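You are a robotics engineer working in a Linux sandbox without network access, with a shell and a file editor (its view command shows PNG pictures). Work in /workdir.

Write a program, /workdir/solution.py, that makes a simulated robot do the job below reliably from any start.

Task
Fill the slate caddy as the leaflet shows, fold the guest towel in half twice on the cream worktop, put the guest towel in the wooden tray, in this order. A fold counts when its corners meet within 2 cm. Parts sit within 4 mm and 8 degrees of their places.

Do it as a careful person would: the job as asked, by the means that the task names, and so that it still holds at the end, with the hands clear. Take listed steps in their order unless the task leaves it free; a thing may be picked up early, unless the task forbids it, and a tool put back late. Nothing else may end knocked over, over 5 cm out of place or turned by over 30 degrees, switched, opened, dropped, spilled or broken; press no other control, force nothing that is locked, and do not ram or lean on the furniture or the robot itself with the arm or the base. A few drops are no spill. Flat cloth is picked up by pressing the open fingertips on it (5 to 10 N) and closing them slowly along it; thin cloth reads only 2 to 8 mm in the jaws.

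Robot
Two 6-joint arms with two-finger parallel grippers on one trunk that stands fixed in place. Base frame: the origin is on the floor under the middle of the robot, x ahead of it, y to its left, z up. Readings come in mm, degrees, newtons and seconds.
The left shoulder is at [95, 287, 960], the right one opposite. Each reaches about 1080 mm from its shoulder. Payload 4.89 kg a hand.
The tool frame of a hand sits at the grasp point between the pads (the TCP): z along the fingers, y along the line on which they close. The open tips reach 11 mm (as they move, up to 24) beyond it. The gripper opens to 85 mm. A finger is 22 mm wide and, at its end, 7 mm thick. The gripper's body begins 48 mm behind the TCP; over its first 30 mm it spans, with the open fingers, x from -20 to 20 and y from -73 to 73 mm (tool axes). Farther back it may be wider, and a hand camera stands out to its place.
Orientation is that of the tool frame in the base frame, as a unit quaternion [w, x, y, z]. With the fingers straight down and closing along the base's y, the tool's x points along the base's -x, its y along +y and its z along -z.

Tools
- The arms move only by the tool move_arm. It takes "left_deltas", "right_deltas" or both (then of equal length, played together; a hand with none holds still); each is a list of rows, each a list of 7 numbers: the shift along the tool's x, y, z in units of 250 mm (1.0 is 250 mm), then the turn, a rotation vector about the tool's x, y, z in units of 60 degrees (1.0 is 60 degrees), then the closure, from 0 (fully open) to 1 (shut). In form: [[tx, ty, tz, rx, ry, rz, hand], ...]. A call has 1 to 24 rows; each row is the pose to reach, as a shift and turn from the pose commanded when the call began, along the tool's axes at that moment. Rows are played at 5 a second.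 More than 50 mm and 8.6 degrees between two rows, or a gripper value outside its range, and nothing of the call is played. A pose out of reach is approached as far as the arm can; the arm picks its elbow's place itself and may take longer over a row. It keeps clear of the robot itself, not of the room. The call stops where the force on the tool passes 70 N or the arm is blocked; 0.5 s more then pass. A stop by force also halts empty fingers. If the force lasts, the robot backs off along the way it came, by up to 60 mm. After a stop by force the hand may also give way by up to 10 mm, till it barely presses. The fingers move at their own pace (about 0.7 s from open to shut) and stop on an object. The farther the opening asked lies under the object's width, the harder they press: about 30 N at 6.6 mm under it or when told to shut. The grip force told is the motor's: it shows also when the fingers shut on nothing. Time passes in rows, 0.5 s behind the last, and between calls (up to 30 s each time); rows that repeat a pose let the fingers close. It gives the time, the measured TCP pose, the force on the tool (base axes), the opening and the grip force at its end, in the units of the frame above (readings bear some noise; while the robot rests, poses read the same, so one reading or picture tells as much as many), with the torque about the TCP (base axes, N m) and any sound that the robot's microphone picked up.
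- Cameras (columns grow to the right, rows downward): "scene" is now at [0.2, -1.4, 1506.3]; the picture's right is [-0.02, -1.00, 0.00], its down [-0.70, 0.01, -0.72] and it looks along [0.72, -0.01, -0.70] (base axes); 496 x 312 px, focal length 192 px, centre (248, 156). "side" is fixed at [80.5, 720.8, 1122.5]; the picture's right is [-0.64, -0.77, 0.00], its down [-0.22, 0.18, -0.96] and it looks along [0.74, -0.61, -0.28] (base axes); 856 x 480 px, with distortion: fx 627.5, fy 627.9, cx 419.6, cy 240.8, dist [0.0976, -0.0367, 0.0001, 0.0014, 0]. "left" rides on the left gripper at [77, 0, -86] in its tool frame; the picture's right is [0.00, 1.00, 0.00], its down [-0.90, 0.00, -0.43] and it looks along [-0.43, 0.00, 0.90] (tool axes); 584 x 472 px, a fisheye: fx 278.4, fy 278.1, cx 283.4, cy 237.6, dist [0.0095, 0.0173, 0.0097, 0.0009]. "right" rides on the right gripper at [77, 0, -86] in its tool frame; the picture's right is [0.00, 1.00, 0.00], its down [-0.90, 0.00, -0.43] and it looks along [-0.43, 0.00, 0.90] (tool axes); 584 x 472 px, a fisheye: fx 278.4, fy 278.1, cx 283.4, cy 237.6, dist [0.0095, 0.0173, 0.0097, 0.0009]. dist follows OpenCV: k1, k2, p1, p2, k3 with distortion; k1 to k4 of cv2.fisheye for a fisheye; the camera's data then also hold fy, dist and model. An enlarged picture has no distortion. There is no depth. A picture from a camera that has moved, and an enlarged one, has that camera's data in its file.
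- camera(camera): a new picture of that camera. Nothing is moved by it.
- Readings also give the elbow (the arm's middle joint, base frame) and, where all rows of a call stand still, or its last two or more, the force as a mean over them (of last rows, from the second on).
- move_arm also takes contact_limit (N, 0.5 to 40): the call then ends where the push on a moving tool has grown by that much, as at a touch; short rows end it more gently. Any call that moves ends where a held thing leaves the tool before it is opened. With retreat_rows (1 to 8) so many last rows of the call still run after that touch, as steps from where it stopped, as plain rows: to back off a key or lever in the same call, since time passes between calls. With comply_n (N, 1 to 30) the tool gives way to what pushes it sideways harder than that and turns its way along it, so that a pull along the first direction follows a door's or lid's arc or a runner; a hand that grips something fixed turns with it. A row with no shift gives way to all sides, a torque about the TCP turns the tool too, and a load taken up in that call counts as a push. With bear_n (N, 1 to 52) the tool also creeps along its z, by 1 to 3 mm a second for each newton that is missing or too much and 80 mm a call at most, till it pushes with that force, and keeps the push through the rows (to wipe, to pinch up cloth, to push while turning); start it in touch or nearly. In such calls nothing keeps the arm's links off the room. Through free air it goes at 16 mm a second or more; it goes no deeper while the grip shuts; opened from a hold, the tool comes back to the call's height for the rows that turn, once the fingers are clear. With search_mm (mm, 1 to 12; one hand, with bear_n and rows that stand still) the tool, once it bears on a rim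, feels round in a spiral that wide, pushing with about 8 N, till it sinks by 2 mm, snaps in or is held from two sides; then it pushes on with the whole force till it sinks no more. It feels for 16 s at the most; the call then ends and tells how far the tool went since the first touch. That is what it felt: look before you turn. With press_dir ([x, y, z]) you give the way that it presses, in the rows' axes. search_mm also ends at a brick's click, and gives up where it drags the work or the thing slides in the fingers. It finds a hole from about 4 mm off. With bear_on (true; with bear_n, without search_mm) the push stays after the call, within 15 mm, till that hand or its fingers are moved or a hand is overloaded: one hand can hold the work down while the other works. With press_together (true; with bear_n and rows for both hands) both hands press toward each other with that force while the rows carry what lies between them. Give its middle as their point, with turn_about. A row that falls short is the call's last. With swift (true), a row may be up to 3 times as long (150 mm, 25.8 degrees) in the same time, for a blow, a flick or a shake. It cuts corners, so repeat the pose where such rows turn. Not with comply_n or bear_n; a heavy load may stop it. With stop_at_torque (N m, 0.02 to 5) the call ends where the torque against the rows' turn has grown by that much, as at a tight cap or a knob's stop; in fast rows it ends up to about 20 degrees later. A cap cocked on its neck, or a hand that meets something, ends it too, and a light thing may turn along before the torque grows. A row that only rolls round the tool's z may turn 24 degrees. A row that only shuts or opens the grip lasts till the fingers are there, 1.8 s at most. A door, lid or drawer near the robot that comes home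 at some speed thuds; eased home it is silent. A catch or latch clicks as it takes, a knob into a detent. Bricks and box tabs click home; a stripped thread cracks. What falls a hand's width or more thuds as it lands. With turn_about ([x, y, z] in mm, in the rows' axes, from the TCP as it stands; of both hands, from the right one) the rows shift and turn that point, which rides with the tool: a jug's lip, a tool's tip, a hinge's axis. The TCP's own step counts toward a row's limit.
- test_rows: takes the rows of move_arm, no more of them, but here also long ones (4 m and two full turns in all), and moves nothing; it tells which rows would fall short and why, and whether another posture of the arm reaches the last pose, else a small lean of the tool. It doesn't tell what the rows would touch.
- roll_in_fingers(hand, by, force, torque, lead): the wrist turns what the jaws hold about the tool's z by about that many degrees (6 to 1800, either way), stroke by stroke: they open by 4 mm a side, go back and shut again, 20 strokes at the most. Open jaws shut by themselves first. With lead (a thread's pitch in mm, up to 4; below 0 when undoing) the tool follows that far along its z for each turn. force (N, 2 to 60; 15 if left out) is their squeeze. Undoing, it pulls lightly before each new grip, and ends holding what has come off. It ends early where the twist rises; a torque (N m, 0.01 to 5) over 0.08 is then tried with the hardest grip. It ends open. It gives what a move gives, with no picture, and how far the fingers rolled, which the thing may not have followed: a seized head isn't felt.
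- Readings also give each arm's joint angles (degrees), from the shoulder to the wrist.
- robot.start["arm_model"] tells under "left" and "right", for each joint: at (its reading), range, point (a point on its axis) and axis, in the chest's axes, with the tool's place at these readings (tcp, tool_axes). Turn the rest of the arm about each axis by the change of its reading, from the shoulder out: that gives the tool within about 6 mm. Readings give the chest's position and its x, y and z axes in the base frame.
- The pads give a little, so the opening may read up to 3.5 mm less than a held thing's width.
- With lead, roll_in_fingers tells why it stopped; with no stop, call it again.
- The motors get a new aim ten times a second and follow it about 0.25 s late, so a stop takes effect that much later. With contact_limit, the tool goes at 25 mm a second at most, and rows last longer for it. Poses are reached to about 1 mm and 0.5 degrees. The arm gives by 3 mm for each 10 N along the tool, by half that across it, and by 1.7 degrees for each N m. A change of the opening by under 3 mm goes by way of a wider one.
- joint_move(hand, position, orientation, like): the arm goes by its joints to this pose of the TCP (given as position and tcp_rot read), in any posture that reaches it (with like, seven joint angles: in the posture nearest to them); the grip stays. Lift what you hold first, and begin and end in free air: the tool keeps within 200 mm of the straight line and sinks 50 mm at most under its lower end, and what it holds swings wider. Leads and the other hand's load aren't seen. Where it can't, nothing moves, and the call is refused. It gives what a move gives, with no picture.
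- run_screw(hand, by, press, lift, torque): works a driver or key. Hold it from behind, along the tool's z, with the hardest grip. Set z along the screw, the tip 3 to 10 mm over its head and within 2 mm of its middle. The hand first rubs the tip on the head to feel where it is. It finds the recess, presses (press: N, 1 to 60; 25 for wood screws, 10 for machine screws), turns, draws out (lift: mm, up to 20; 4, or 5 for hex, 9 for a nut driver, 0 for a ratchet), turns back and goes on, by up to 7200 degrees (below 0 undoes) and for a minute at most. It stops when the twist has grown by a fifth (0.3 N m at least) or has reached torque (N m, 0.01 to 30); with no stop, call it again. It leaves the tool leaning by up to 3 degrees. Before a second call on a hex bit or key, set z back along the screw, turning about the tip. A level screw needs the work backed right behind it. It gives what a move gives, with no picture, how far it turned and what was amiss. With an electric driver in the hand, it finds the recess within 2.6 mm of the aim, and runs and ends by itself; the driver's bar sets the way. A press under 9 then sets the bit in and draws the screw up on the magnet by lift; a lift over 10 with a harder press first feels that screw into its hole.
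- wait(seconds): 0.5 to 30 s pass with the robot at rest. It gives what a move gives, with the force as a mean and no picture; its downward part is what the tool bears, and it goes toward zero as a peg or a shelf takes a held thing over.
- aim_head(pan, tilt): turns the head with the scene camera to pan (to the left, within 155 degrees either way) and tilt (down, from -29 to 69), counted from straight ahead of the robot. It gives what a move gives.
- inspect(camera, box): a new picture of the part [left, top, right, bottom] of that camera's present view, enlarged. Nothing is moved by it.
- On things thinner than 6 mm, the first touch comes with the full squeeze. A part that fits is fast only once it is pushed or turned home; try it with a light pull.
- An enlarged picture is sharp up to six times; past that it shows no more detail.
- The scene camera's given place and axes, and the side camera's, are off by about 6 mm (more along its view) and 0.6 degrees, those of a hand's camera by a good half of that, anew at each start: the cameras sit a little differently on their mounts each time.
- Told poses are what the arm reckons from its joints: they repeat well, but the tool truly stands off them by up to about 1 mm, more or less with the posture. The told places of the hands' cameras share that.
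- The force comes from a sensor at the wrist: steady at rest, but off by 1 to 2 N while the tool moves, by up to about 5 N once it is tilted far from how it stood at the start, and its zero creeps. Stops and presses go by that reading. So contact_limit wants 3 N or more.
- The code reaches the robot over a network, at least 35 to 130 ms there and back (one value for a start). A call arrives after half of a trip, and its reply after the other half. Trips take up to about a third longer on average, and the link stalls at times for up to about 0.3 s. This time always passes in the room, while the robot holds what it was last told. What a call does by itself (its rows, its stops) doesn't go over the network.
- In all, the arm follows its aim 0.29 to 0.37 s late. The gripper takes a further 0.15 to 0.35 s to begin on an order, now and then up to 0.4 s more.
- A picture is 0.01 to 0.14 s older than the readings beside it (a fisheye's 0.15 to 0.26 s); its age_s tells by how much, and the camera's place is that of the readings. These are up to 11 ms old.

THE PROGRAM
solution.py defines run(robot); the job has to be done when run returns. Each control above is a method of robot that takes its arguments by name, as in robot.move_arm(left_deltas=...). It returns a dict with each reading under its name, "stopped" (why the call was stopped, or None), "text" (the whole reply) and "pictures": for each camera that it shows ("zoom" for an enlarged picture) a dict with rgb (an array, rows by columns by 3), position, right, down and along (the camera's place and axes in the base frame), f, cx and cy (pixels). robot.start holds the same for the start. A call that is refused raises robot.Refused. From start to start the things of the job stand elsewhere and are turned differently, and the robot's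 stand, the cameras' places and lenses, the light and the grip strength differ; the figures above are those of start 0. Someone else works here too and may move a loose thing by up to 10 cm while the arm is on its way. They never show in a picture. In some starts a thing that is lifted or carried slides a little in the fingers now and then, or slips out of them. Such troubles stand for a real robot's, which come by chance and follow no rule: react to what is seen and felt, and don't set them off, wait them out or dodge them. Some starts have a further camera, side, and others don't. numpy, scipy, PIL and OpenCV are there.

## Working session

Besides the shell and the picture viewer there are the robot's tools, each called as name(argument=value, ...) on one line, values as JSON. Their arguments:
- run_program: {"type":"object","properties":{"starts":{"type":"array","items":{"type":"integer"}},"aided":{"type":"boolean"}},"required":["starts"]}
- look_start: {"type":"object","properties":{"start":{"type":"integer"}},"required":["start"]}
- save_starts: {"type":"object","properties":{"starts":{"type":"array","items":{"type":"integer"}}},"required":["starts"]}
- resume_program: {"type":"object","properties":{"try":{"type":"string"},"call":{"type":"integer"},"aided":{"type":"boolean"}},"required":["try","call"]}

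Start 0 reads:
t: 0.0
left_position: [618.1, 428.9, 1048.1]
left_tcp_rot: [0.0, 0.0, 1.0, 0.0]
left_force: [0.0, 0.0, 0.0]
left_ft_torque: [0.0, 0.0, 0.0]
left_grip_width: 85.3
left_finger_force: 0.2
left_joint angles: [-14.8, 8.2, 0.0, 95.2, 103.3, 90.0, -14.8]
left_elbow: [120.0, 429.0, 1381.0]
right_position: [553.7, -86.2, 1017.3]
right_tcp_rot: [0.0, 0.0, 1.0, 0.0]
right_force: [0.0, 0.0, 0.0]
right_ft_torque: [0.0, 0.0, 0.0]
right_grip_width: 85.3
right_finger_force: 0.1
right_joint angles: [21.1, 14.3, 0.0, 92.3, 106.7, 90.0, 21.1]
right_elbow: [156.1, -376.0, 1371.9]
chest position: [-0.2, 0.0, 959.9]
chest axes: [[1.0, -0.0002, 0.0], [0.0002, 1.0, 0.0], [0.0, 0.0, 1.0]]
head pan, tilt: [-0.9, 44.1]
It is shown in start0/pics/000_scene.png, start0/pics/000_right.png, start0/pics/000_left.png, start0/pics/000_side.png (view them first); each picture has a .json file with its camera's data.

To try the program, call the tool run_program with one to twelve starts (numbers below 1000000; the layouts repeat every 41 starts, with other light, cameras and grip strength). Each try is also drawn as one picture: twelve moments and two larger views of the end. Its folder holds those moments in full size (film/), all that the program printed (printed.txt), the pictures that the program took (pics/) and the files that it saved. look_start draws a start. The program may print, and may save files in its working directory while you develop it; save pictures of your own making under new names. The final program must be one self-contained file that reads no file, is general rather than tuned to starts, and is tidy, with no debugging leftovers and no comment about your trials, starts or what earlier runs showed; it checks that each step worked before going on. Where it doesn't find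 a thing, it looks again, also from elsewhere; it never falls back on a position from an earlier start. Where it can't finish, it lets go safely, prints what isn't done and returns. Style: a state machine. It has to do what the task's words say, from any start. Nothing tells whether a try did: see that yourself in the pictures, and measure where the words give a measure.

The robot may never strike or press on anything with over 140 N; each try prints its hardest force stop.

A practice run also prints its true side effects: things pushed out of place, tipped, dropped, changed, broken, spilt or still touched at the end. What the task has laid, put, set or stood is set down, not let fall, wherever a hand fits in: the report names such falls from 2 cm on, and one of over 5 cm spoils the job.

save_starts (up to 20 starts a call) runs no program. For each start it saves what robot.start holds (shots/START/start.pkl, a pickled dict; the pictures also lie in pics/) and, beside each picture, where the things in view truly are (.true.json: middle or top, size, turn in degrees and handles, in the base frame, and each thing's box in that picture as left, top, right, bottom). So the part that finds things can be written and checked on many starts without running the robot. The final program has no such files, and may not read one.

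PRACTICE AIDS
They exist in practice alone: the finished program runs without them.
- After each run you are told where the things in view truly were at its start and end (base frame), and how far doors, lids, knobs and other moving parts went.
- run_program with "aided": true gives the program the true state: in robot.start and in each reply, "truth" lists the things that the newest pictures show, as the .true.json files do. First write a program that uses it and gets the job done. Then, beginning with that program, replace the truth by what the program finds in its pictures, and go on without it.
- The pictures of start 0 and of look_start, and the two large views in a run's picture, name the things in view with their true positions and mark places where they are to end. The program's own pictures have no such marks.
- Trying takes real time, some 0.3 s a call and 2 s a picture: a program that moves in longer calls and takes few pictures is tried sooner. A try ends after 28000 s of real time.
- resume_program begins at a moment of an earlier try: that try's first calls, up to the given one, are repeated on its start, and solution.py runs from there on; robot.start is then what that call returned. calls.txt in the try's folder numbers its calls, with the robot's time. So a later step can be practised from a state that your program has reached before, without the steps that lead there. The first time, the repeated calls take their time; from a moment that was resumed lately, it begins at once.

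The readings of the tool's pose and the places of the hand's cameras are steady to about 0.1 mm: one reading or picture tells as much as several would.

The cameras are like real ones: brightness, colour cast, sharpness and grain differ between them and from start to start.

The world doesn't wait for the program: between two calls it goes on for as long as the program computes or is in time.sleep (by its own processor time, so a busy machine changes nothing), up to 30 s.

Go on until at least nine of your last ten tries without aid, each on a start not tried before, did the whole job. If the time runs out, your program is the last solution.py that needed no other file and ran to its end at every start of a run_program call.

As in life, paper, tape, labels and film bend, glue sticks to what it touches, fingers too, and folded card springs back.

```bash
cd /workdir; ls -laR . | head -50; nproc; free -g; python3 -c "import sys, cv2, scipy, numpy; print(sys.version, cv2.__version__, scipy.__version__, numpy.__version__)"; pip list 2>/dev/null
```

```text
.:
total 16
drwxr-xr-x  4 agent agent 4096 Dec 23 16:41 .
drwxr-xr-x 22 root  root  4096 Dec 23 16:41 ..
drwxr-xr-x  2 agent agent 4096 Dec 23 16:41 pics
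drwxr-xr-x  3 agent agent 4096 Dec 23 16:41 start0

./pics:
total 8
drwxr-xr-x 2 agent agent 4096 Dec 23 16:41 .
drwxr-xr-x 4 agent agent 4096 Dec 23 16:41 ..

./start0:
total 12
drwxr-xr-x 3 agent agent 4096 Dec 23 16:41 .
drwxr-xr-x 4 agent agent 4096 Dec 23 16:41 ..
drwxr-xr-x 2 agent agent 4096 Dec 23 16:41 pics

./start0/pics:
total 1488
drwxr-xr-x 2 agent agent   4096 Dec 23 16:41 .
drwxr-xr-x 3 agent agent   4096 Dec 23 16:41 ..
-rw-r--r-- 1 agent agent    264 Jan  1  1970 000_left.json
-rw-r--r-- 1 agent agent 428001 Jan  1  1970 000_left.png
-rw-r--r-- 1 agent agent    269 Jan  1  1970 000_right.json
-rw-r--r-- 1 agent agent 320606 Jan  1  1970 000_right.png
-rw-r--r-- 1 agent agent    193 Jan  1  1970 000_scene.json
-rw-r--r-- 1 agent agent 223677 Jan  1  1970 000_scene.png
-rw-r--r-- 1 agent agent    274 Jan  1  1970 000_side.json
-rw-r--r-- 1 agent agent 517809 Jan  1  1970 000_side.png
2
               total        used        free      shared  buff/cache   available
Mem:               3           0           3           0           0           3
Swap:              0           0           0
3.13.15 (main, Aug  5 2026, 12:25:43) [GCC 15.3.0] 4.12.0 1.16.1 2.3.5
```

View /workdir/start0/pics/000_scene.png

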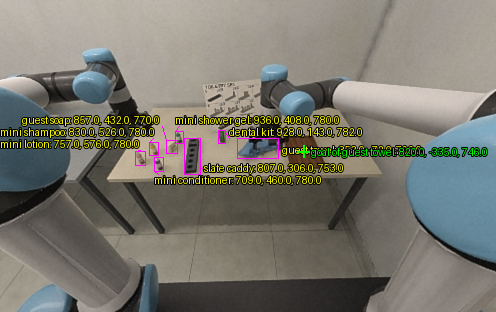

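View /workdir/start0/pics/000_right.png

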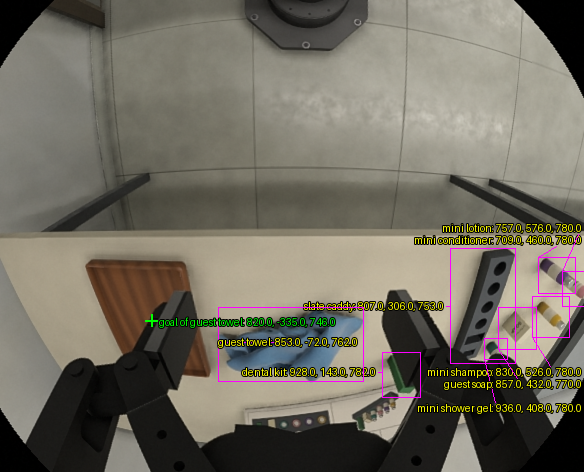

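View /workdir/start0/pics/000_left.png

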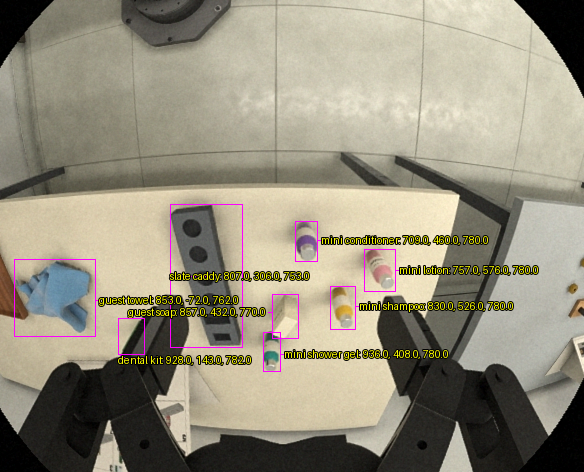

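View /workdir/start0/pics/000_side.png

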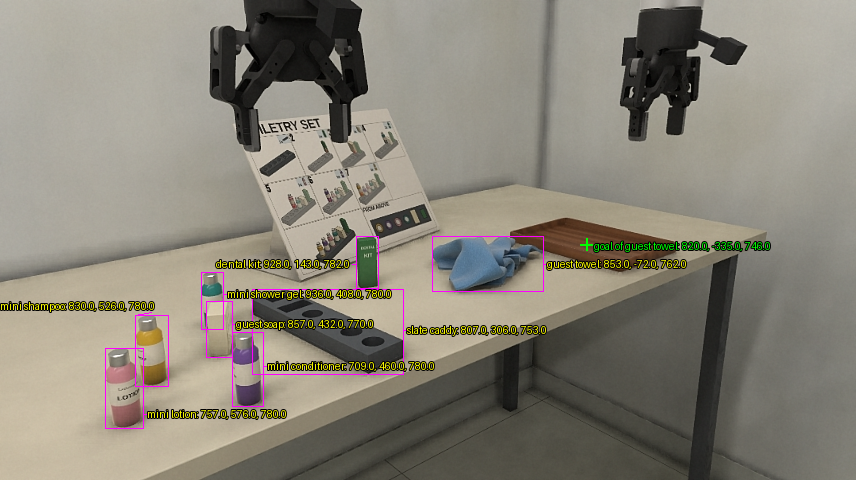

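save_starts(starts=[0,1,2,3,4,5,6,7,8,9,10,11,12,13,14,15,16,17,18,19])

```text
shots/0: start.pkl, pics/000_scene.true.json, pics/000_right.true.json, pics/000_left.true.json, pics/000_side.true.json
shots/1: start.pkl, pics/000_scene.true.json, pics/000_right.true.json, pics/000_left.true.json, pics/000_side.true.json
shots/2: start.pkl, pics/000_scene.true.json, pics/000_right.true.json, pics/000_left.true.json, pics/000_side.true.json
shots/3: start.pkl, pics/000_scene.true.json, pics/000_right.true.json, pics/000_left.true.json, pics/000_side.true.json
shots/4: start.pkl, pics/000_scene.true.json, pics/000_right.true.json, pics/000_left.true.json, pics/000_side.true.json
shots/5: start.pkl, pics/000_scene.true.json, pics/000_right.true.json, pics/000_left.true.json, pics/000_side.true.json
shots/6: start.pkl, pics/000_scene.true.json, pics/000_right.true.json, pics/000_left.true.json, pics/000_side.true.json
shots/7: start.pkl, pics/000_scene.true.json, pics/000_right.true.json, pics/000_left.true.json, pics/000_side.true.json
shots/8: start.pkl, pics/000_scene.true.json, pics/000_right.true.json, pics/000_left.true.json, pics/000_side.true.json
shots/9: start.pkl, pics/000_scene.true.json, pics/000_right.true.json, pics/000_left.true.json, pics/000_side.true.json
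shots/10: start.pkl, pics/000_scene.true.json, pics/000_right.true.json, pics/000_left.true.json, pics/000_side.true.json
shots/11: start.pkl, pics/000_scene.true.json, pics/000_right.true.json, pics/000_left.true.json, pics/000_side.true.json
shots/12: start.pkl, pics/000_scene.true.json, pics/000_right.true.json, pics/000_left.true.json, pics/000_side.true.json
shots/13: start.pkl, pics/000_scene.true.json, pics/000_right.true.json, pics/000_left.true.json, pics/000_side.true.json
shots/14: start.pkl, pics/000_scene.true.json, pics/000_right.true.json, pics/000_left.true.json, pics/000_side.true.json
shots/15: start.pkl, pics/000_scene.true.json, pics/000_right.true.json, pics/000_left.true.json, pics/000_side.true.json
shots/16: start.pkl, pics/000_scene.true.json, pics/000_right.true.json, pics/000_left.true.json, pics/000_side.true.json
shots/17: start.pkl, pics/000_scene.true.json, pics/000_right.true.json, pics/000_left.true.json, pics/000_side.true.json
shots/18: start.pkl, pics/000_scene.true.json, pics/000_right.true.json, pics/000_left.true.json, pics/000_side.true.json
shots/19: start.pkl, pics/000_scene.true.json, pics/000_right.true.json, pics/000_left.true.json, pics/000_side.true.json
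```

```bash
cd /workdir; cat start0/pics/*.json; ls -R shots | head -40
```

```text
{"position": [540.8, 428.8, 1134.0], "right": [0.0002, 1.0, 0.0007], "down": [0.9029, -0.0004, 0.43], "along": [0.43, 0.0005, -0.9029], "f": 278.4, "cx": 283.4, "cy": 237.6, "fy": 278.1, "dist": [0.0095, 0.0173, 0.0097, 0.0009], "model": "fisheye", "age_s": 0.199}{"position": [477.5, -87.0, 1103.4], "right": [-0.0002, 1.0, 0.0014], "down": [0.9027, -0.0004, 0.4302], "along": [0.4302, 0.0014, -0.9027], "f": 278.4, "cx": 283.4, "cy": 237.6, "fy": 278.1, "dist": [0.0095, 0.0173, 0.0097, 0.0009], "model": "fisheye", "age_s": 0.234}{"position": [0.2, -1.4, 1506.3], "right": [-0.0168, -0.9999, 0.0], "down": [-0.6957, 0.0117, -0.7182], "along": [0.7181, -0.012, -0.6958], "f": 192.1, "cx": 248.0, "cy": 156.0, "age_s": 0.122}{"position": [80.5, 720.8, 1122.5], "right": [-0.6384, -0.7697, 0.0], "down": [-0.2177, 0.1806, -0.9592], "along": [0.7383, -0.6123, -0.2829], "f": 627.5, "cx": 419.6, "cy": 240.8, "fy": 627.9, "dist": [0.0976, -0.0367, 0.0001, 0.0014, 0], "model": "radial", "age_s": 0.134}shots:
0
1
10
11
12
13
14
15
16
17
18
19
2
3
4
5
6
7
8
9

shots/0:
pics
start.pkl

shots/0/pics:
000_left.json
000_left.png
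000_left.true.json
000_right.json
000_right.png
000_right.true.json
000_scene.json
000_scene.png
000_scene.true.json
000_side.json
000_side.png
000_side.true.json
```

```bash
cd /workdir; cat shots/0/pics/000_scene.true.json; echo; cat shots/1/pics/000_scene.true.json; echo; python3 -c "
import pickle
d=pickle.load(open('shots/0/start.pkl','rb'))
for k,v in d.items():
    if k=='pictures':
        for c,p in v.items(): print(c,{a:(b if a!='rgb' else b.shape) for a,b in p.items()})
    else: print(k,repr(v))
"
```

```text
{"time_s": 0.0, "things": [{"name": "slate caddy", "centre": [807.0, 306.0, 753.0], "size": [60.0, 270.0, 26.0], "yaw": -85.0, "tilt": 0, "foot_top_z": [740.0, 766.0], "box": [184, 138, 200, 174]}, {"name": "mini shampoo", "centre": [830.0, 526.0, 780.0], "size": [28.0, 28.0, 81.0], "yaw": 172.0, "tilt": 0, "foot_top_z": [740.0, 821.0], "box": [149, 142, 158, 155]}, {"name": "mini conditioner", "centre": [709.0, 460.0, 780.0], "size": [28.0, 28.0, 81.0], "yaw": 136.0, "tilt": 0, "foot_top_z": [740.0, 821.0], "box": [154, 157, 163, 171]}, {"name": "mini lotion", "centre": [757.0, 576.0, 780.0], "size": [28.0, 28.0, 81.0], "yaw": -74.0, "tilt": 0, "foot_top_z": [740.0, 821.0], "box": [135, 151, 145, 165]}, {"name": "mini shower gel", "centre": [936.0, 408.0, 780.0], "size": [28.0, 28.0, 81.0], "yaw": 3.0, "tilt": 0, "foot_top_z": [740.0, 821.0], "box": [175, 131, 183, 143]}, {"name": "guest soap", "centre": [857.0, 432.0, 770.0], "size": [46.0, 24.0, 60.0], "yaw": -27.0, "tilt": 0, "foot_top_z": [740.0, 800.0], "box": [166, 140, 177, 153]}, {"name": "dental kit", "centre": [928.0, 143.0, 782.0], "size": [30.0, 18.0, 85.0], "yaw": -108.0, "tilt": 0, "foot_top_z": [740.0, 825.0], "box": [218, 130, 225, 143]}, {"name": "guest towel", "centre": [853.0, -72.0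, 762.0], "corners": [[931.0, -187.0, 743.0], [818.0, 44.0, 750.0], [789.0, 23.0, 756.0], [831.0, -202.0, 752.0]], "top_z": 807.0, "own_corners": [[858.0, 17.0, 743.0], [818.0, -114.0, 743.0], [831.0, -202.0, 752.0], [909.0, -4.0, 744.0]], "lies_open": 0.25, "box": [237, 138, 278, 158]}, {"name": "cream worktop", "top": [1005.0, 0.0, 740.0], "size": [1420.0, 700.0], "yaw": -90.0}, {"name": "towel tray", "top": [820.0, -335.0, 746.0], "size": [178.0, 258.0], "yaw": -90.0}]}
{"time_s": 0.0, "things": [{"name": "slate caddy", "centre": [806.0, 118.0, 753.0], "size": [60.0, 270.0, 26.0], "yaw": -121.0, "tilt": 0, "foot_top_z": [740.0, 766.0], "box": [198, 123, 245, 167]}, {"name": "mini shampoo", "centre": [987.0, 254.0, 780.0], "size": [28.0, 28.0, 81.0], "yaw": -167.0, "tilt": 0, "foot_top_z": [740.0, 821.0], "box": [194, 105, 201, 121]}, {"name": "mini conditioner", "centre": [769.0, 449.0, 780.0], "size": [28.0, 28.0, 81.0], "yaw": -142.0, "tilt": 0, "foot_top_z": [740.0, 821.0], "box": [139, 136, 148, 153]}, {"name": "mini lotion", "centre": [816.0, 281.0, 780.0], "size": [28.0, 28.0, 81.0], "yaw": -163.0, "tilt": 0, "foot_top_z": [740.0, 821.0], "box": [181, 129, 190, 146]}, {"name": "mini shower gel", "centre": [779.0, 388.0, 780.0], "size": [28.0, 28.0, 81.0], "yaw": 164.0, "tilt": 0, "foot_top_z": [740.0, 821.0], "box": [154, 134, 164, 152]}, {"name": "guest soap", "centre": [922.0, 249.0, 770.0], "size": [46.0, 24.0, 60.0], "yaw": -172.0, "tilt": 0, "foot_top_z": [740.0, 800.0], "box": [193, 116, 200, 132]}, {"name": "dental kit", "centre": [704.0, 403.0, 782.0], "size": [30.0, 18.0, 85.0], "yaw": 63.0, "tilt": 0, "foot_top_z": [740.0, 825.0], "box": [143, 145, 157, 164]}, {"name": "guest towel", "centre": [768.0, -175.0, 762.0], "corners": [[874.0, -161.0, 752.0],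 [759.0, -47.0, 743.0], [708.0, -289.0, 745.0], [808.0, -308.0, 743.0]], "top_z": 805.0, "own_corners": [[797.0, -95.0, 743.0], [720.0, -204.0, 743.0], [708.0, -289.0, 745.0], [840.0, -131.0, 744.0]], "lies_open": 0.26, "box": [260, 130, 321, 162]}, {"name": "cream worktop", "top": [955.0, -100.0, 740.0], "size": [1420.0, 700.0], "yaw": -90.0}, {"name": "towel tray", "top": [770.0, -435.0, 746.0], "size": [178.0, 258.0], "yaw": -90.0}]}
stopped None
text 't: 0.0\nleft_position: [618.1, 428.9, 1048.1]\nleft_tcp_rot: [0.0, 0.0, 1.0, 0.0]\nleft_force: [0.0, 0.0, 0.0]\nleft_ft_torque: [0.0, 0.0, 0.0]\nleft_grip_width: 85.3\nleft_finger_force: 0.2\nleft_joint angles: [-14.8, 8.2, 0.0, 95.2, 103.3, 90.0, -14.8]\nleft_elbow: [120.0, 429.0, 1381.0]\nright_position: [553.7, -86.2, 1017.3]\nright_tcp_rot: [0.0, 0.0, 1.0, 0.0]\nright_force: [0.0, 0.0, 0.0]\nright_ft_torque: [0.0, 0.0, 0.0]\nright_grip_width: 85.3\nright_finger_force: 0.1\nright_joint angles: [21.1, 14.3, 0.0, 92.3, 106.7, 90.0, 21.1]\nright_elbow: [156.1, -376.0, 1371.9]\nchest position: [-0.2, 0.0, 959.9]\nchest axes: [[1.0, -0.0002, 0.0], [0.0002, 1.0, 0.0], [0.0, 0.0, 1.0]]\nhead pan, tilt: [-0.9, 44.1]'
t 0.0
left_position [618.1, 428.9, 1048.1]
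left_tcp_rot [0.0, 0.0, 1.0, 0.0]
left_force [0.0, 0.0, 0.0]
left_ft_torque [0.0, 0.0, 0.0]
left_grip_width 85.3
left_finger_force 0.2
left_joint angles [-14.8, 8.2, 0.0, 95.2, 103.3, 90.0, -14.8]
left_elbow [120.0, 429.0, 1381.0]
right_position [553.7, -86.2, 1017.3]
right_tcp_rot [0.0, 0.0, 1.0, 0.0]
right_force [0.0, 0.0, 0.0]
right_ft_torque [0.0, 0.0, 0.0]
right_grip_width 85.3
right_finger_force 0.1
right_joint angles [21.1, 14.3, 0.0, 92.3, 106.7, 90.0, 21.1]
right_elbow [156.1, -376.0, 1371.9]
chest position [-0.2, 0.0, 959.9]
chest axes [[1.0, -0.0002, 0.0], [0.0002, 1.0, 0.0], [0.0, 0.0, 1.0]]
head pan, tilt [-0.9, 44.1]
scene {'position': array([ 2.0000e-01, -1.4000e+00,  1.5063e+03]), 'right': array([-0.0168, -0.9999,  0.    ]), 'down': array([-0.6957,  0.0117, -0.7182]), 'along': array([ 0.7181, -0.012 , -0.6958]), 'f': 192.1, 'cx': 248.0, 'cy': 156.0, 'age_s': 0.122, 'rgb': (312, 496, 3)}
right {'position': array([ 477.5,  -87. , 1103.4]), 'right': array([-2.0e-04,  1.0e+00,  1.4e-03]), 'down': array([ 9.027e-01, -4.000e-04,  4.302e-01]), 'along': array([ 0.4302,  0.0014, -0.9027]), 'f': 278.4, 'cx': 283.4, 'cy': 237.6, 'fy': 278.1, 'dist': array([0.0095, 0.0173, 0.0097, 0.0009]), 'model': 'fisheye', 'age_s': 0.234, 'rgb': (472, 584, 3)}
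left {'position': array([ 540.8,  428.8, 1134. ]), 'right': array([2.e-04, 1.e+00, 7.e-04]), 'down': array([ 9.029e-01, -4.000e-04,  4.300e-01]), 'along': array([ 4.300e-01,  5.000e-04, -9.029e-01]), 'f': 278.4, 'cx': 283.4, 'cy': 237.6, 'fy': 278.1, 'dist': array([0.0095, 0.0173, 0.0097, 0.0009]), 'model': 'fisheye', 'age_s': 0.199, 'rgb': (472, 584, 3)}
side {'position': array([  80.5,  720.8, 1122.5]), 'right': array([-0.6384, -0.7697,  0.    ]), 'down': array([-0.2177,  0.1806, -0.9592]), 'along': array([ 0.7383, -0.6123, -0.2829]), 'f': 627.5, 'cx': 419.6, 'cy': 240.8, 'fy': 627.9, 'dist': array([ 0.0976, -0.0367,  0.0001,  0.0014,  0.    ]), 'model': 'radial', 'age_s': 0.134, 'rgb': (480, 856, 3)}
arm_model {'left': {'at': [-14.8, 8.16, 0.0, 95.18, 103.32, 89.99, -14.82], 'range': [[-170.0, 170.0], [-95.0, 112.0], [0.0, 0.0], [2.0, 164.0], [-66.0, 273.0], [-170.0, 170.0], [-175.0, 175.0]], 'point': [[60.0, 420.0, 0.0], [95.3, 286.6, 0.0], [95.3, 286.6, 0.0], [120.1, 428.6, 420.7], [488.9, 526.1, 330.2], [521.3, 403.3, 330.2], [618.0, 428.8, 230.2]], 'axis': [[0.0, 0.0, -1.0], [-0.2555, 0.9668, 0.0], [0.0, 0.0, 0.0], [-0.2555, 0.9668, 0.0], [0.2555, -0.9668, 0.0], [0.9668, 0.2555, -0.0004], [0.0004, 0.0002, 1.0]], 'slides': [False, False, False, False, False, False, False], 'tcp': [617.9, 428.8, 88.1], 'tool_axes': [[-1.0, 0.0004, 0.0004], [0.0004, 1.0, -0.0002], [-0.0004, -0.0002, -1.0]]}, 'right': {'at': [21.07, 14.34, 0.0, 92.34, 106.68, 89.98, 21.08], 'range': [[-170.0, 170.0], [-95.0, 112.0], [0.0, 0.0], [2.0, 164.0], [-66.0, 273.0], [-170.0, 170.0], [-175.0, 175.0]], 'point': [[60.0, -420.0, 0.0], [10.4, -291.2, 0.0], [10.4, -291.2, 0.0], [155.7, -375.6, 411.8], [506.1, -240.6, 299.2], [460.4, -122.1, 299.2], [553.7, -86.1, 199.2]], 'axis': [[0.0, 0.0, 1.0], [-0.3596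, 0.9331, 0.0], [0.0, 0.0, 0.0], [-0.3596, 0.9331, 0.0], [0.3596, -0.9331, 0.0], [-0.9331, -0.3596, 0.0], [-0.0001, 0.0003, -1.0]], 'slides': [False, False, False, False, False, False, False], 'tcp': [553.7, -86.1, 57.2], 'tool_axes': [[-1.0, 0.0001, 0.0001], [0.0001, 1.0, 0.0003], [-0.0001, 0.0003, -1.0]]}}
```

save_starts(starts=[20,21,22,23,24,25,26,27,28,29,30,31,32,33,34,35,36,37,38,39])

```text
shots/20: start.pkl, pics/000_scene.true.json, pics/000_right.true.json, pics/000_left.true.json, pics/000_side.true.json
shots/21: start.pkl, pics/000_scene.true.json, pics/000_right.true.json, pics/000_left.true.json, pics/000_side.true.json
shots/22: start.pkl, pics/000_scene.true.json, pics/000_right.true.json, pics/000_left.true.json, pics/000_side.true.json
shots/23: start.pkl, pics/000_scene.true.json, pics/000_right.true.json, pics/000_left.true.json, pics/000_side.true.json
shots/24: start.pkl, pics/000_scene.true.json, pics/000_right.true.json, pics/000_left.true.json, pics/000_side.true.json
shots/25: start.pkl, pics/000_scene.true.json, pics/000_right.true.json, pics/000_left.true.json, pics/000_side.true.json
shots/26: start.pkl, pics/000_scene.true.json, pics/000_right.true.json, pics/000_left.true.json, pics/000_side.true.json
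shots/27: start.pkl, pics/000_scene.true.json, pics/000_right.true.json, pics/000_left.true.json, pics/000_side.true.json
shots/28: start.pkl, pics/000_scene.true.json, pics/000_right.true.json, pics/000_left.true.json, pics/000_side.true.json
shots/29: start.pkl, pics/000_scene.true.json, pics/000_right.true.json, pics/000_left.true.json, pics/000_side.true.json
shots/30: start.pkl, pics/000_scene.true.json, pics/000_right.true.json, pics/000_left.true.json, pics/000_side.true.json
shots/31: start.pkl, pics/000_scene.true.json, pics/000_right.true.json, pics/000_left.true.json, pics/000_side.true.json
shots/32: start.pkl, pics/000_scene.true.json, pics/000_right.true.json, pics/000_left.true.json, pics/000_side.true.json
shots/33: start.pkl, pics/000_scene.true.json, pics/000_right.true.json, pics/000_left.true.json, pics/000_side.true.json
shots/34: start.pkl, pics/000_scene.true.json, pics/000_right.true.json, pics/000_left.true.json, pics/000_side.true.json
shots/35: start.pkl, pics/000_scene.true.json, pics/000_right.true.json, pics/000_left.true.json, pics/000_side.true.json
shots/36: start.pkl, pics/000_scene.true.json, pics/000_right.true.json, pics/000_left.true.json, pics/000_side.true.json
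shots/37: start.pkl, pics/000_scene.true.json, pics/000_right.true.json, pics/000_left.true.json, pics/000_side.true.json
shots/38: start.pkl, pics/000_scene.true.json, pics/000_right.true.json, pics/000_left.true.json, pics/000_side.true.json
shots/39: start.pkl, pics/000_scene.true.json, pics/000_right.true.json, pics/000_left.true.json, pics/000_side.true.json
```

save_starts(starts=[40,41,42,43,44,45,46,47,48,49,50,51,52,53,54,55,56,57,58,59])

```text
shots/40: start.pkl, pics/000_scene.true.json, pics/000_right.true.json, pics/000_left.true.json, pics/000_side.true.json
shots/41: start.pkl, pics/000_scene.true.json, pics/000_right.true.json, pics/000_left.true.json, pics/000_side.true.json
shots/42: start.pkl, pics/000_scene.true.json, pics/000_right.true.json, pics/000_left.true.json, pics/000_side.true.json
shots/43: start.pkl, pics/000_scene.true.json, pics/000_right.true.json, pics/000_left.true.json, pics/000_side.true.json
shots/44: start.pkl, pics/000_scene.true.json, pics/000_right.true.json, pics/000_left.true.json, pics/000_side.true.json
shots/45: start.pkl, pics/000_scene.true.json, pics/000_right.true.json, pics/000_left.true.json, pics/000_side.true.json
shots/46: start.pkl, pics/000_scene.true.json, pics/000_right.true.json, pics/000_left.true.json, pics/000_side.true.json
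shots/47: start.pkl, pics/000_scene.true.json, pics/000_right.true.json, pics/000_left.true.json, pics/000_side.true.json
shots/48: start.pkl, pics/000_scene.true.json, pics/000_right.true.json, pics/000_left.true.json, pics/000_side.true.json
shots/49: start.pkl, pics/000_scene.true.json, pics/000_right.true.json, pics/000_left.true.json, pics/000_side.true.json
shots/50: start.pkl, pics/000_scene.true.json, pics/000_right.true.json, pics/000_left.true.json, pics/000_side.true.json
shots/51: start.pkl, pics/000_scene.true.json, pics/000_right.true.json, pics/000_left.true.json, pics/000_side.true.json
shots/52: start.pkl, pics/000_scene.true.json, pics/000_right.true.json, pics/000_left.true.json, pics/000_side.true.json
shots/53: start.pkl, pics/000_scene.true.json, pics/000_right.true.json, pics/000_left.true.json, pics/000_side.true.json
shots/54: start.pkl, pics/000_scene.true.json, pics/000_right.true.json, pics/000_left.true.json, pics/000_side.true.json
shots/55: start.pkl, pics/000_scene.true.json, pics/000_right.true.json, pics/000_left.true.json, pics/000_side.true.json
shots/56: start.pkl, pics/000_scene.true.json, pics/000_right.true.json, pics/000_left.true.json, pics/000_side.true.json
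shots/57: start.pkl, pics/000_scene.true.json, pics/000_right.true.json, pics/000_left.true.json, pics/000_side.true.json
shots/58: start.pkl, pics/000_scene.true.json, pics/000_right.true.json, pics/000_left.true.json, pics/000_side.true.json
shots/59: start.pkl, pics/000_scene.true.json, pics/000_right.true.json, pics/000_left.true.json, pics/000_side.true.json
```

```bash
cd /workdir; mkdir -p dev out; cat > dev/summ.py <<'E'
import json,glob,pickle,numpy as np
def truth(s):
    T={}
    for f in glob.glob(f'/workdir/shots/{s}/pics/*.true.json'):
        for t in json.load(open(f))['things']: T[t['name']]=t
    return T
if __name__=='__main__':
  for s in range(60):
    T=truth(s); d=pickle.load(open(f'/workdir/shots/{s}/start.pkl','rb'))
    w=T['cream worktop']; tr=T.get('towel tray'); c=T['slate caddy']; tw=T['guest towel']
    print(s,'top',w['top'],w['yaw'],'tray',tr and tr['top'],tr and tr['yaw'],'caddy',c['centre'][:2],c['yaw'],'towel',tw['centre'][:2],tw['lies_open'],tw['top_z'],len(T), d['pictures']['scene']['f'],d['pictures']['left']['f'], 'side' in d['pictures'])
E
python3 dev/summ.py
```

```text
0 top [1005.0, 0.0, 740.0] -90.0 tray [820.0, -335.0, 746.0] -90.0 caddy [807.0, 306.0] -85.0 towel [853.0, -72.0] 0.25 807.0 10 192.1 278.4 True
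1 top [955.0, -100.0, 740.0] -90.0 tray [770.0, -435.0, 746.0] -90.0 caddy [806.0, 118.0] -121.0 towel [768.0, -175.0] 0.26 805.0 10 250.3 278.4 True
2 top [1005.0, 0.0, 740.0] -90.0 tray [820.0, -335.0, 746.0] -90.0 caddy [823.0, 234.0] 86.0 towel [844.0, -16.0] 0.26 804.0 10 193.7 278.4 True
3 top [955.0, -100.0, 740.0] -90.0 tray [770.0, -435.0, 746.0] -90.0 caddy [844.0, 64.0] -94.0 towel [829.0, -149.0] 0.26 804.0 11 217.3 278.4 True
4 top [955.0, 0.0, 740.0] -90.0 tray [770.0, -335.0, 746.0] -90.0 caddy [760.0, 241.0] -99.0 towel [797.0, 33.0] 0.27 799.0 11 213.9 278.4 True
5 top [955.0, 50.0, 740.0] -90.0 tray [770.0, -285.0, 746.0] -90.0 caddy [815.0, 215.0] 87.0 towel [790.0, -9.0] 0.26 803.0 12 190.7 278.4 True
6 top [1005.0, 0.0, 740.0] -90.0 tray [820.0, -335.0, 746.0] -90.0 caddy [814.0, 269.0] -89.0 towel [852.0, -66.0] 0.26 801.0 10 227.2 278.4 True
7 top [955.0, 50.0, 740.0] -90.0 tray [770.0, -285.0, 746.0] -90.0 caddy [795.0, 320.0] -80.0 towel [819.0, 3.0] 0.25 806.0 11 246.2 278.4 True
8 top [955.0, 0.0, 740.0] -90.0 tray [770.0, -335.0, 746.0] -90.0 caddy [722.0, 284.0] -3.0 towel [822.0, -31.0] 0.25 802.0 11 205.2 278.4 True
9 top [955.0, 0.0, 740.0] -90.0 tray [770.0, -335.0, 746.0] -90.0 caddy [778.0, 229.0] 88.0 towel [789.0, -63.0] 0.26 803.0 11 256.4 278.4 True
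10 top [955.0, 0.0, 740.0] -90.0 tray [770.0, -335.0, 746.0] -90.0 caddy [826.0, 204.0] 103.0 towel [794.0, -16.0] 0.26 804.0 10 195.7 278.4 True
11 top [1005.0, -100.0, 740.0] -90.0 tray [820.0, -435.0, 746.0] -90.0 caddy [874.0, 134.0] 73.0 towel [805.0, -170.0] 0.26 804.0 10 191.7 278.4 True
12 top [1005.0, 0.0, 740.0] -90.0 tray [820.0, -335.0, 746.0] -90.0 caddy [858.0, 205.0] -99.0 towel [788.0, -55.0] 0.26 805.0 11 226.3 278.4 True
13 top [955.0, 100.0, 740.0] -90.0 tray [770.0, -235.0, 746.0] -90.0 caddy [780.0, 352.0] -94.0 towel [815.0, 99.0] 0.27 802.0 11 194.9 278.4 True
14 top [955.0, -100.0, 740.0] -90.0 tray [770.0, -435.0, 746.0] -90.0 caddy [824.0, 88.0] 88.0 towel [794.0, -116.0] 0.26 804.0 10 198.6 278.4 True
15 top [955.0, -100.0, 740.0] -90.0 tray [770.0, -435.0, 746.0] -90.0 caddy [812.0, 121.0] -65.0 towel [769.0, -167.0] 0.26 803.0 11 205.3 278.4 True
16 top [955.0, 100.0, 740.0] -90.0 tray [770.0, -235.0, 746.0] -90.0 caddy [816.0, 335.0] 81.0 towel [773.0, 53.0] 0.26 804.0 10 214.0 278.4 True
17 top [955.0, 100.0, 740.0] -90.0 tray [770.0, -235.0, 746.0] -90.0 caddy [776.0, 280.0] -81.0 towel [755.0, 42.0] 0.26 800.0 11 201.9 278.4 True
18 top [955.0, -100.0, 740.0] -90.0 tray [770.0, -435.0, 746.0] -90.0 caddy [791.0, 136.0] 79.0 towel [728.0, -157.0] 0.26 803.0 10 208.2 278.4 True
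19 top [955.0, -50.0, 740.0] -90.0 tray [770.0, -385.0, 746.0] -90.0 caddy [782.0, 165.0] -63.0 towel [794.0, -66.0] 0.26 804.0 11 228.7 278.4 True
20 top [955.0, -100.0, 740.0] -90.0 tray [770.0, -435.0, 746.0] -90.0 caddy [813.0, 189.0] -92.0 towel [769.0, -98.0] 0.26 805.0 10 203.4 278.4 True
21 top [1005.0, 0.0, 740.0] -90.0 tray [820.0, -335.0, 746.0] -90.0 caddy [810.0, 249.0] -73.0 towel [817.0, -30.0] 0.26 805.0 10 240.5 278.4 True
22 top [955.0, -100.0, 740.0] -90.0 tray [770.0, -435.0, 746.0] -90.0 caddy [849.0, 155.0] 57.0 towel [758.0, -118.0] 0.26 802.0 10 200.2 278.4 True
23 top [955.0, 100.0, 740.0] -90.0 tray [770.0, -235.0, 746.0] -90.0 caddy [770.0, 345.0] 91.0 towel [825.0, 24.0] 0.26 802.0 11 232.4 278.4 True
24 top [955.0, -100.0, 740.0] -90.0 tray [770.0, -435.0, 746.0] -90.0 caddy [828.0, 96.0] 80.0 towel [794.0, -116.0] 0.26 804.0 11 218.9 278.4 TrueTraceback (most recent call last):
  File "/workdir/dev/summ.py", line 10, in <module>
    w=T['cream worktop']; tr=T.get('towel tray'); c=T['slate caddy']; tw=T['guest towel']
      ~^^^^^^^^^^^^^^^^^
KeyError: 'cream worktop'
```

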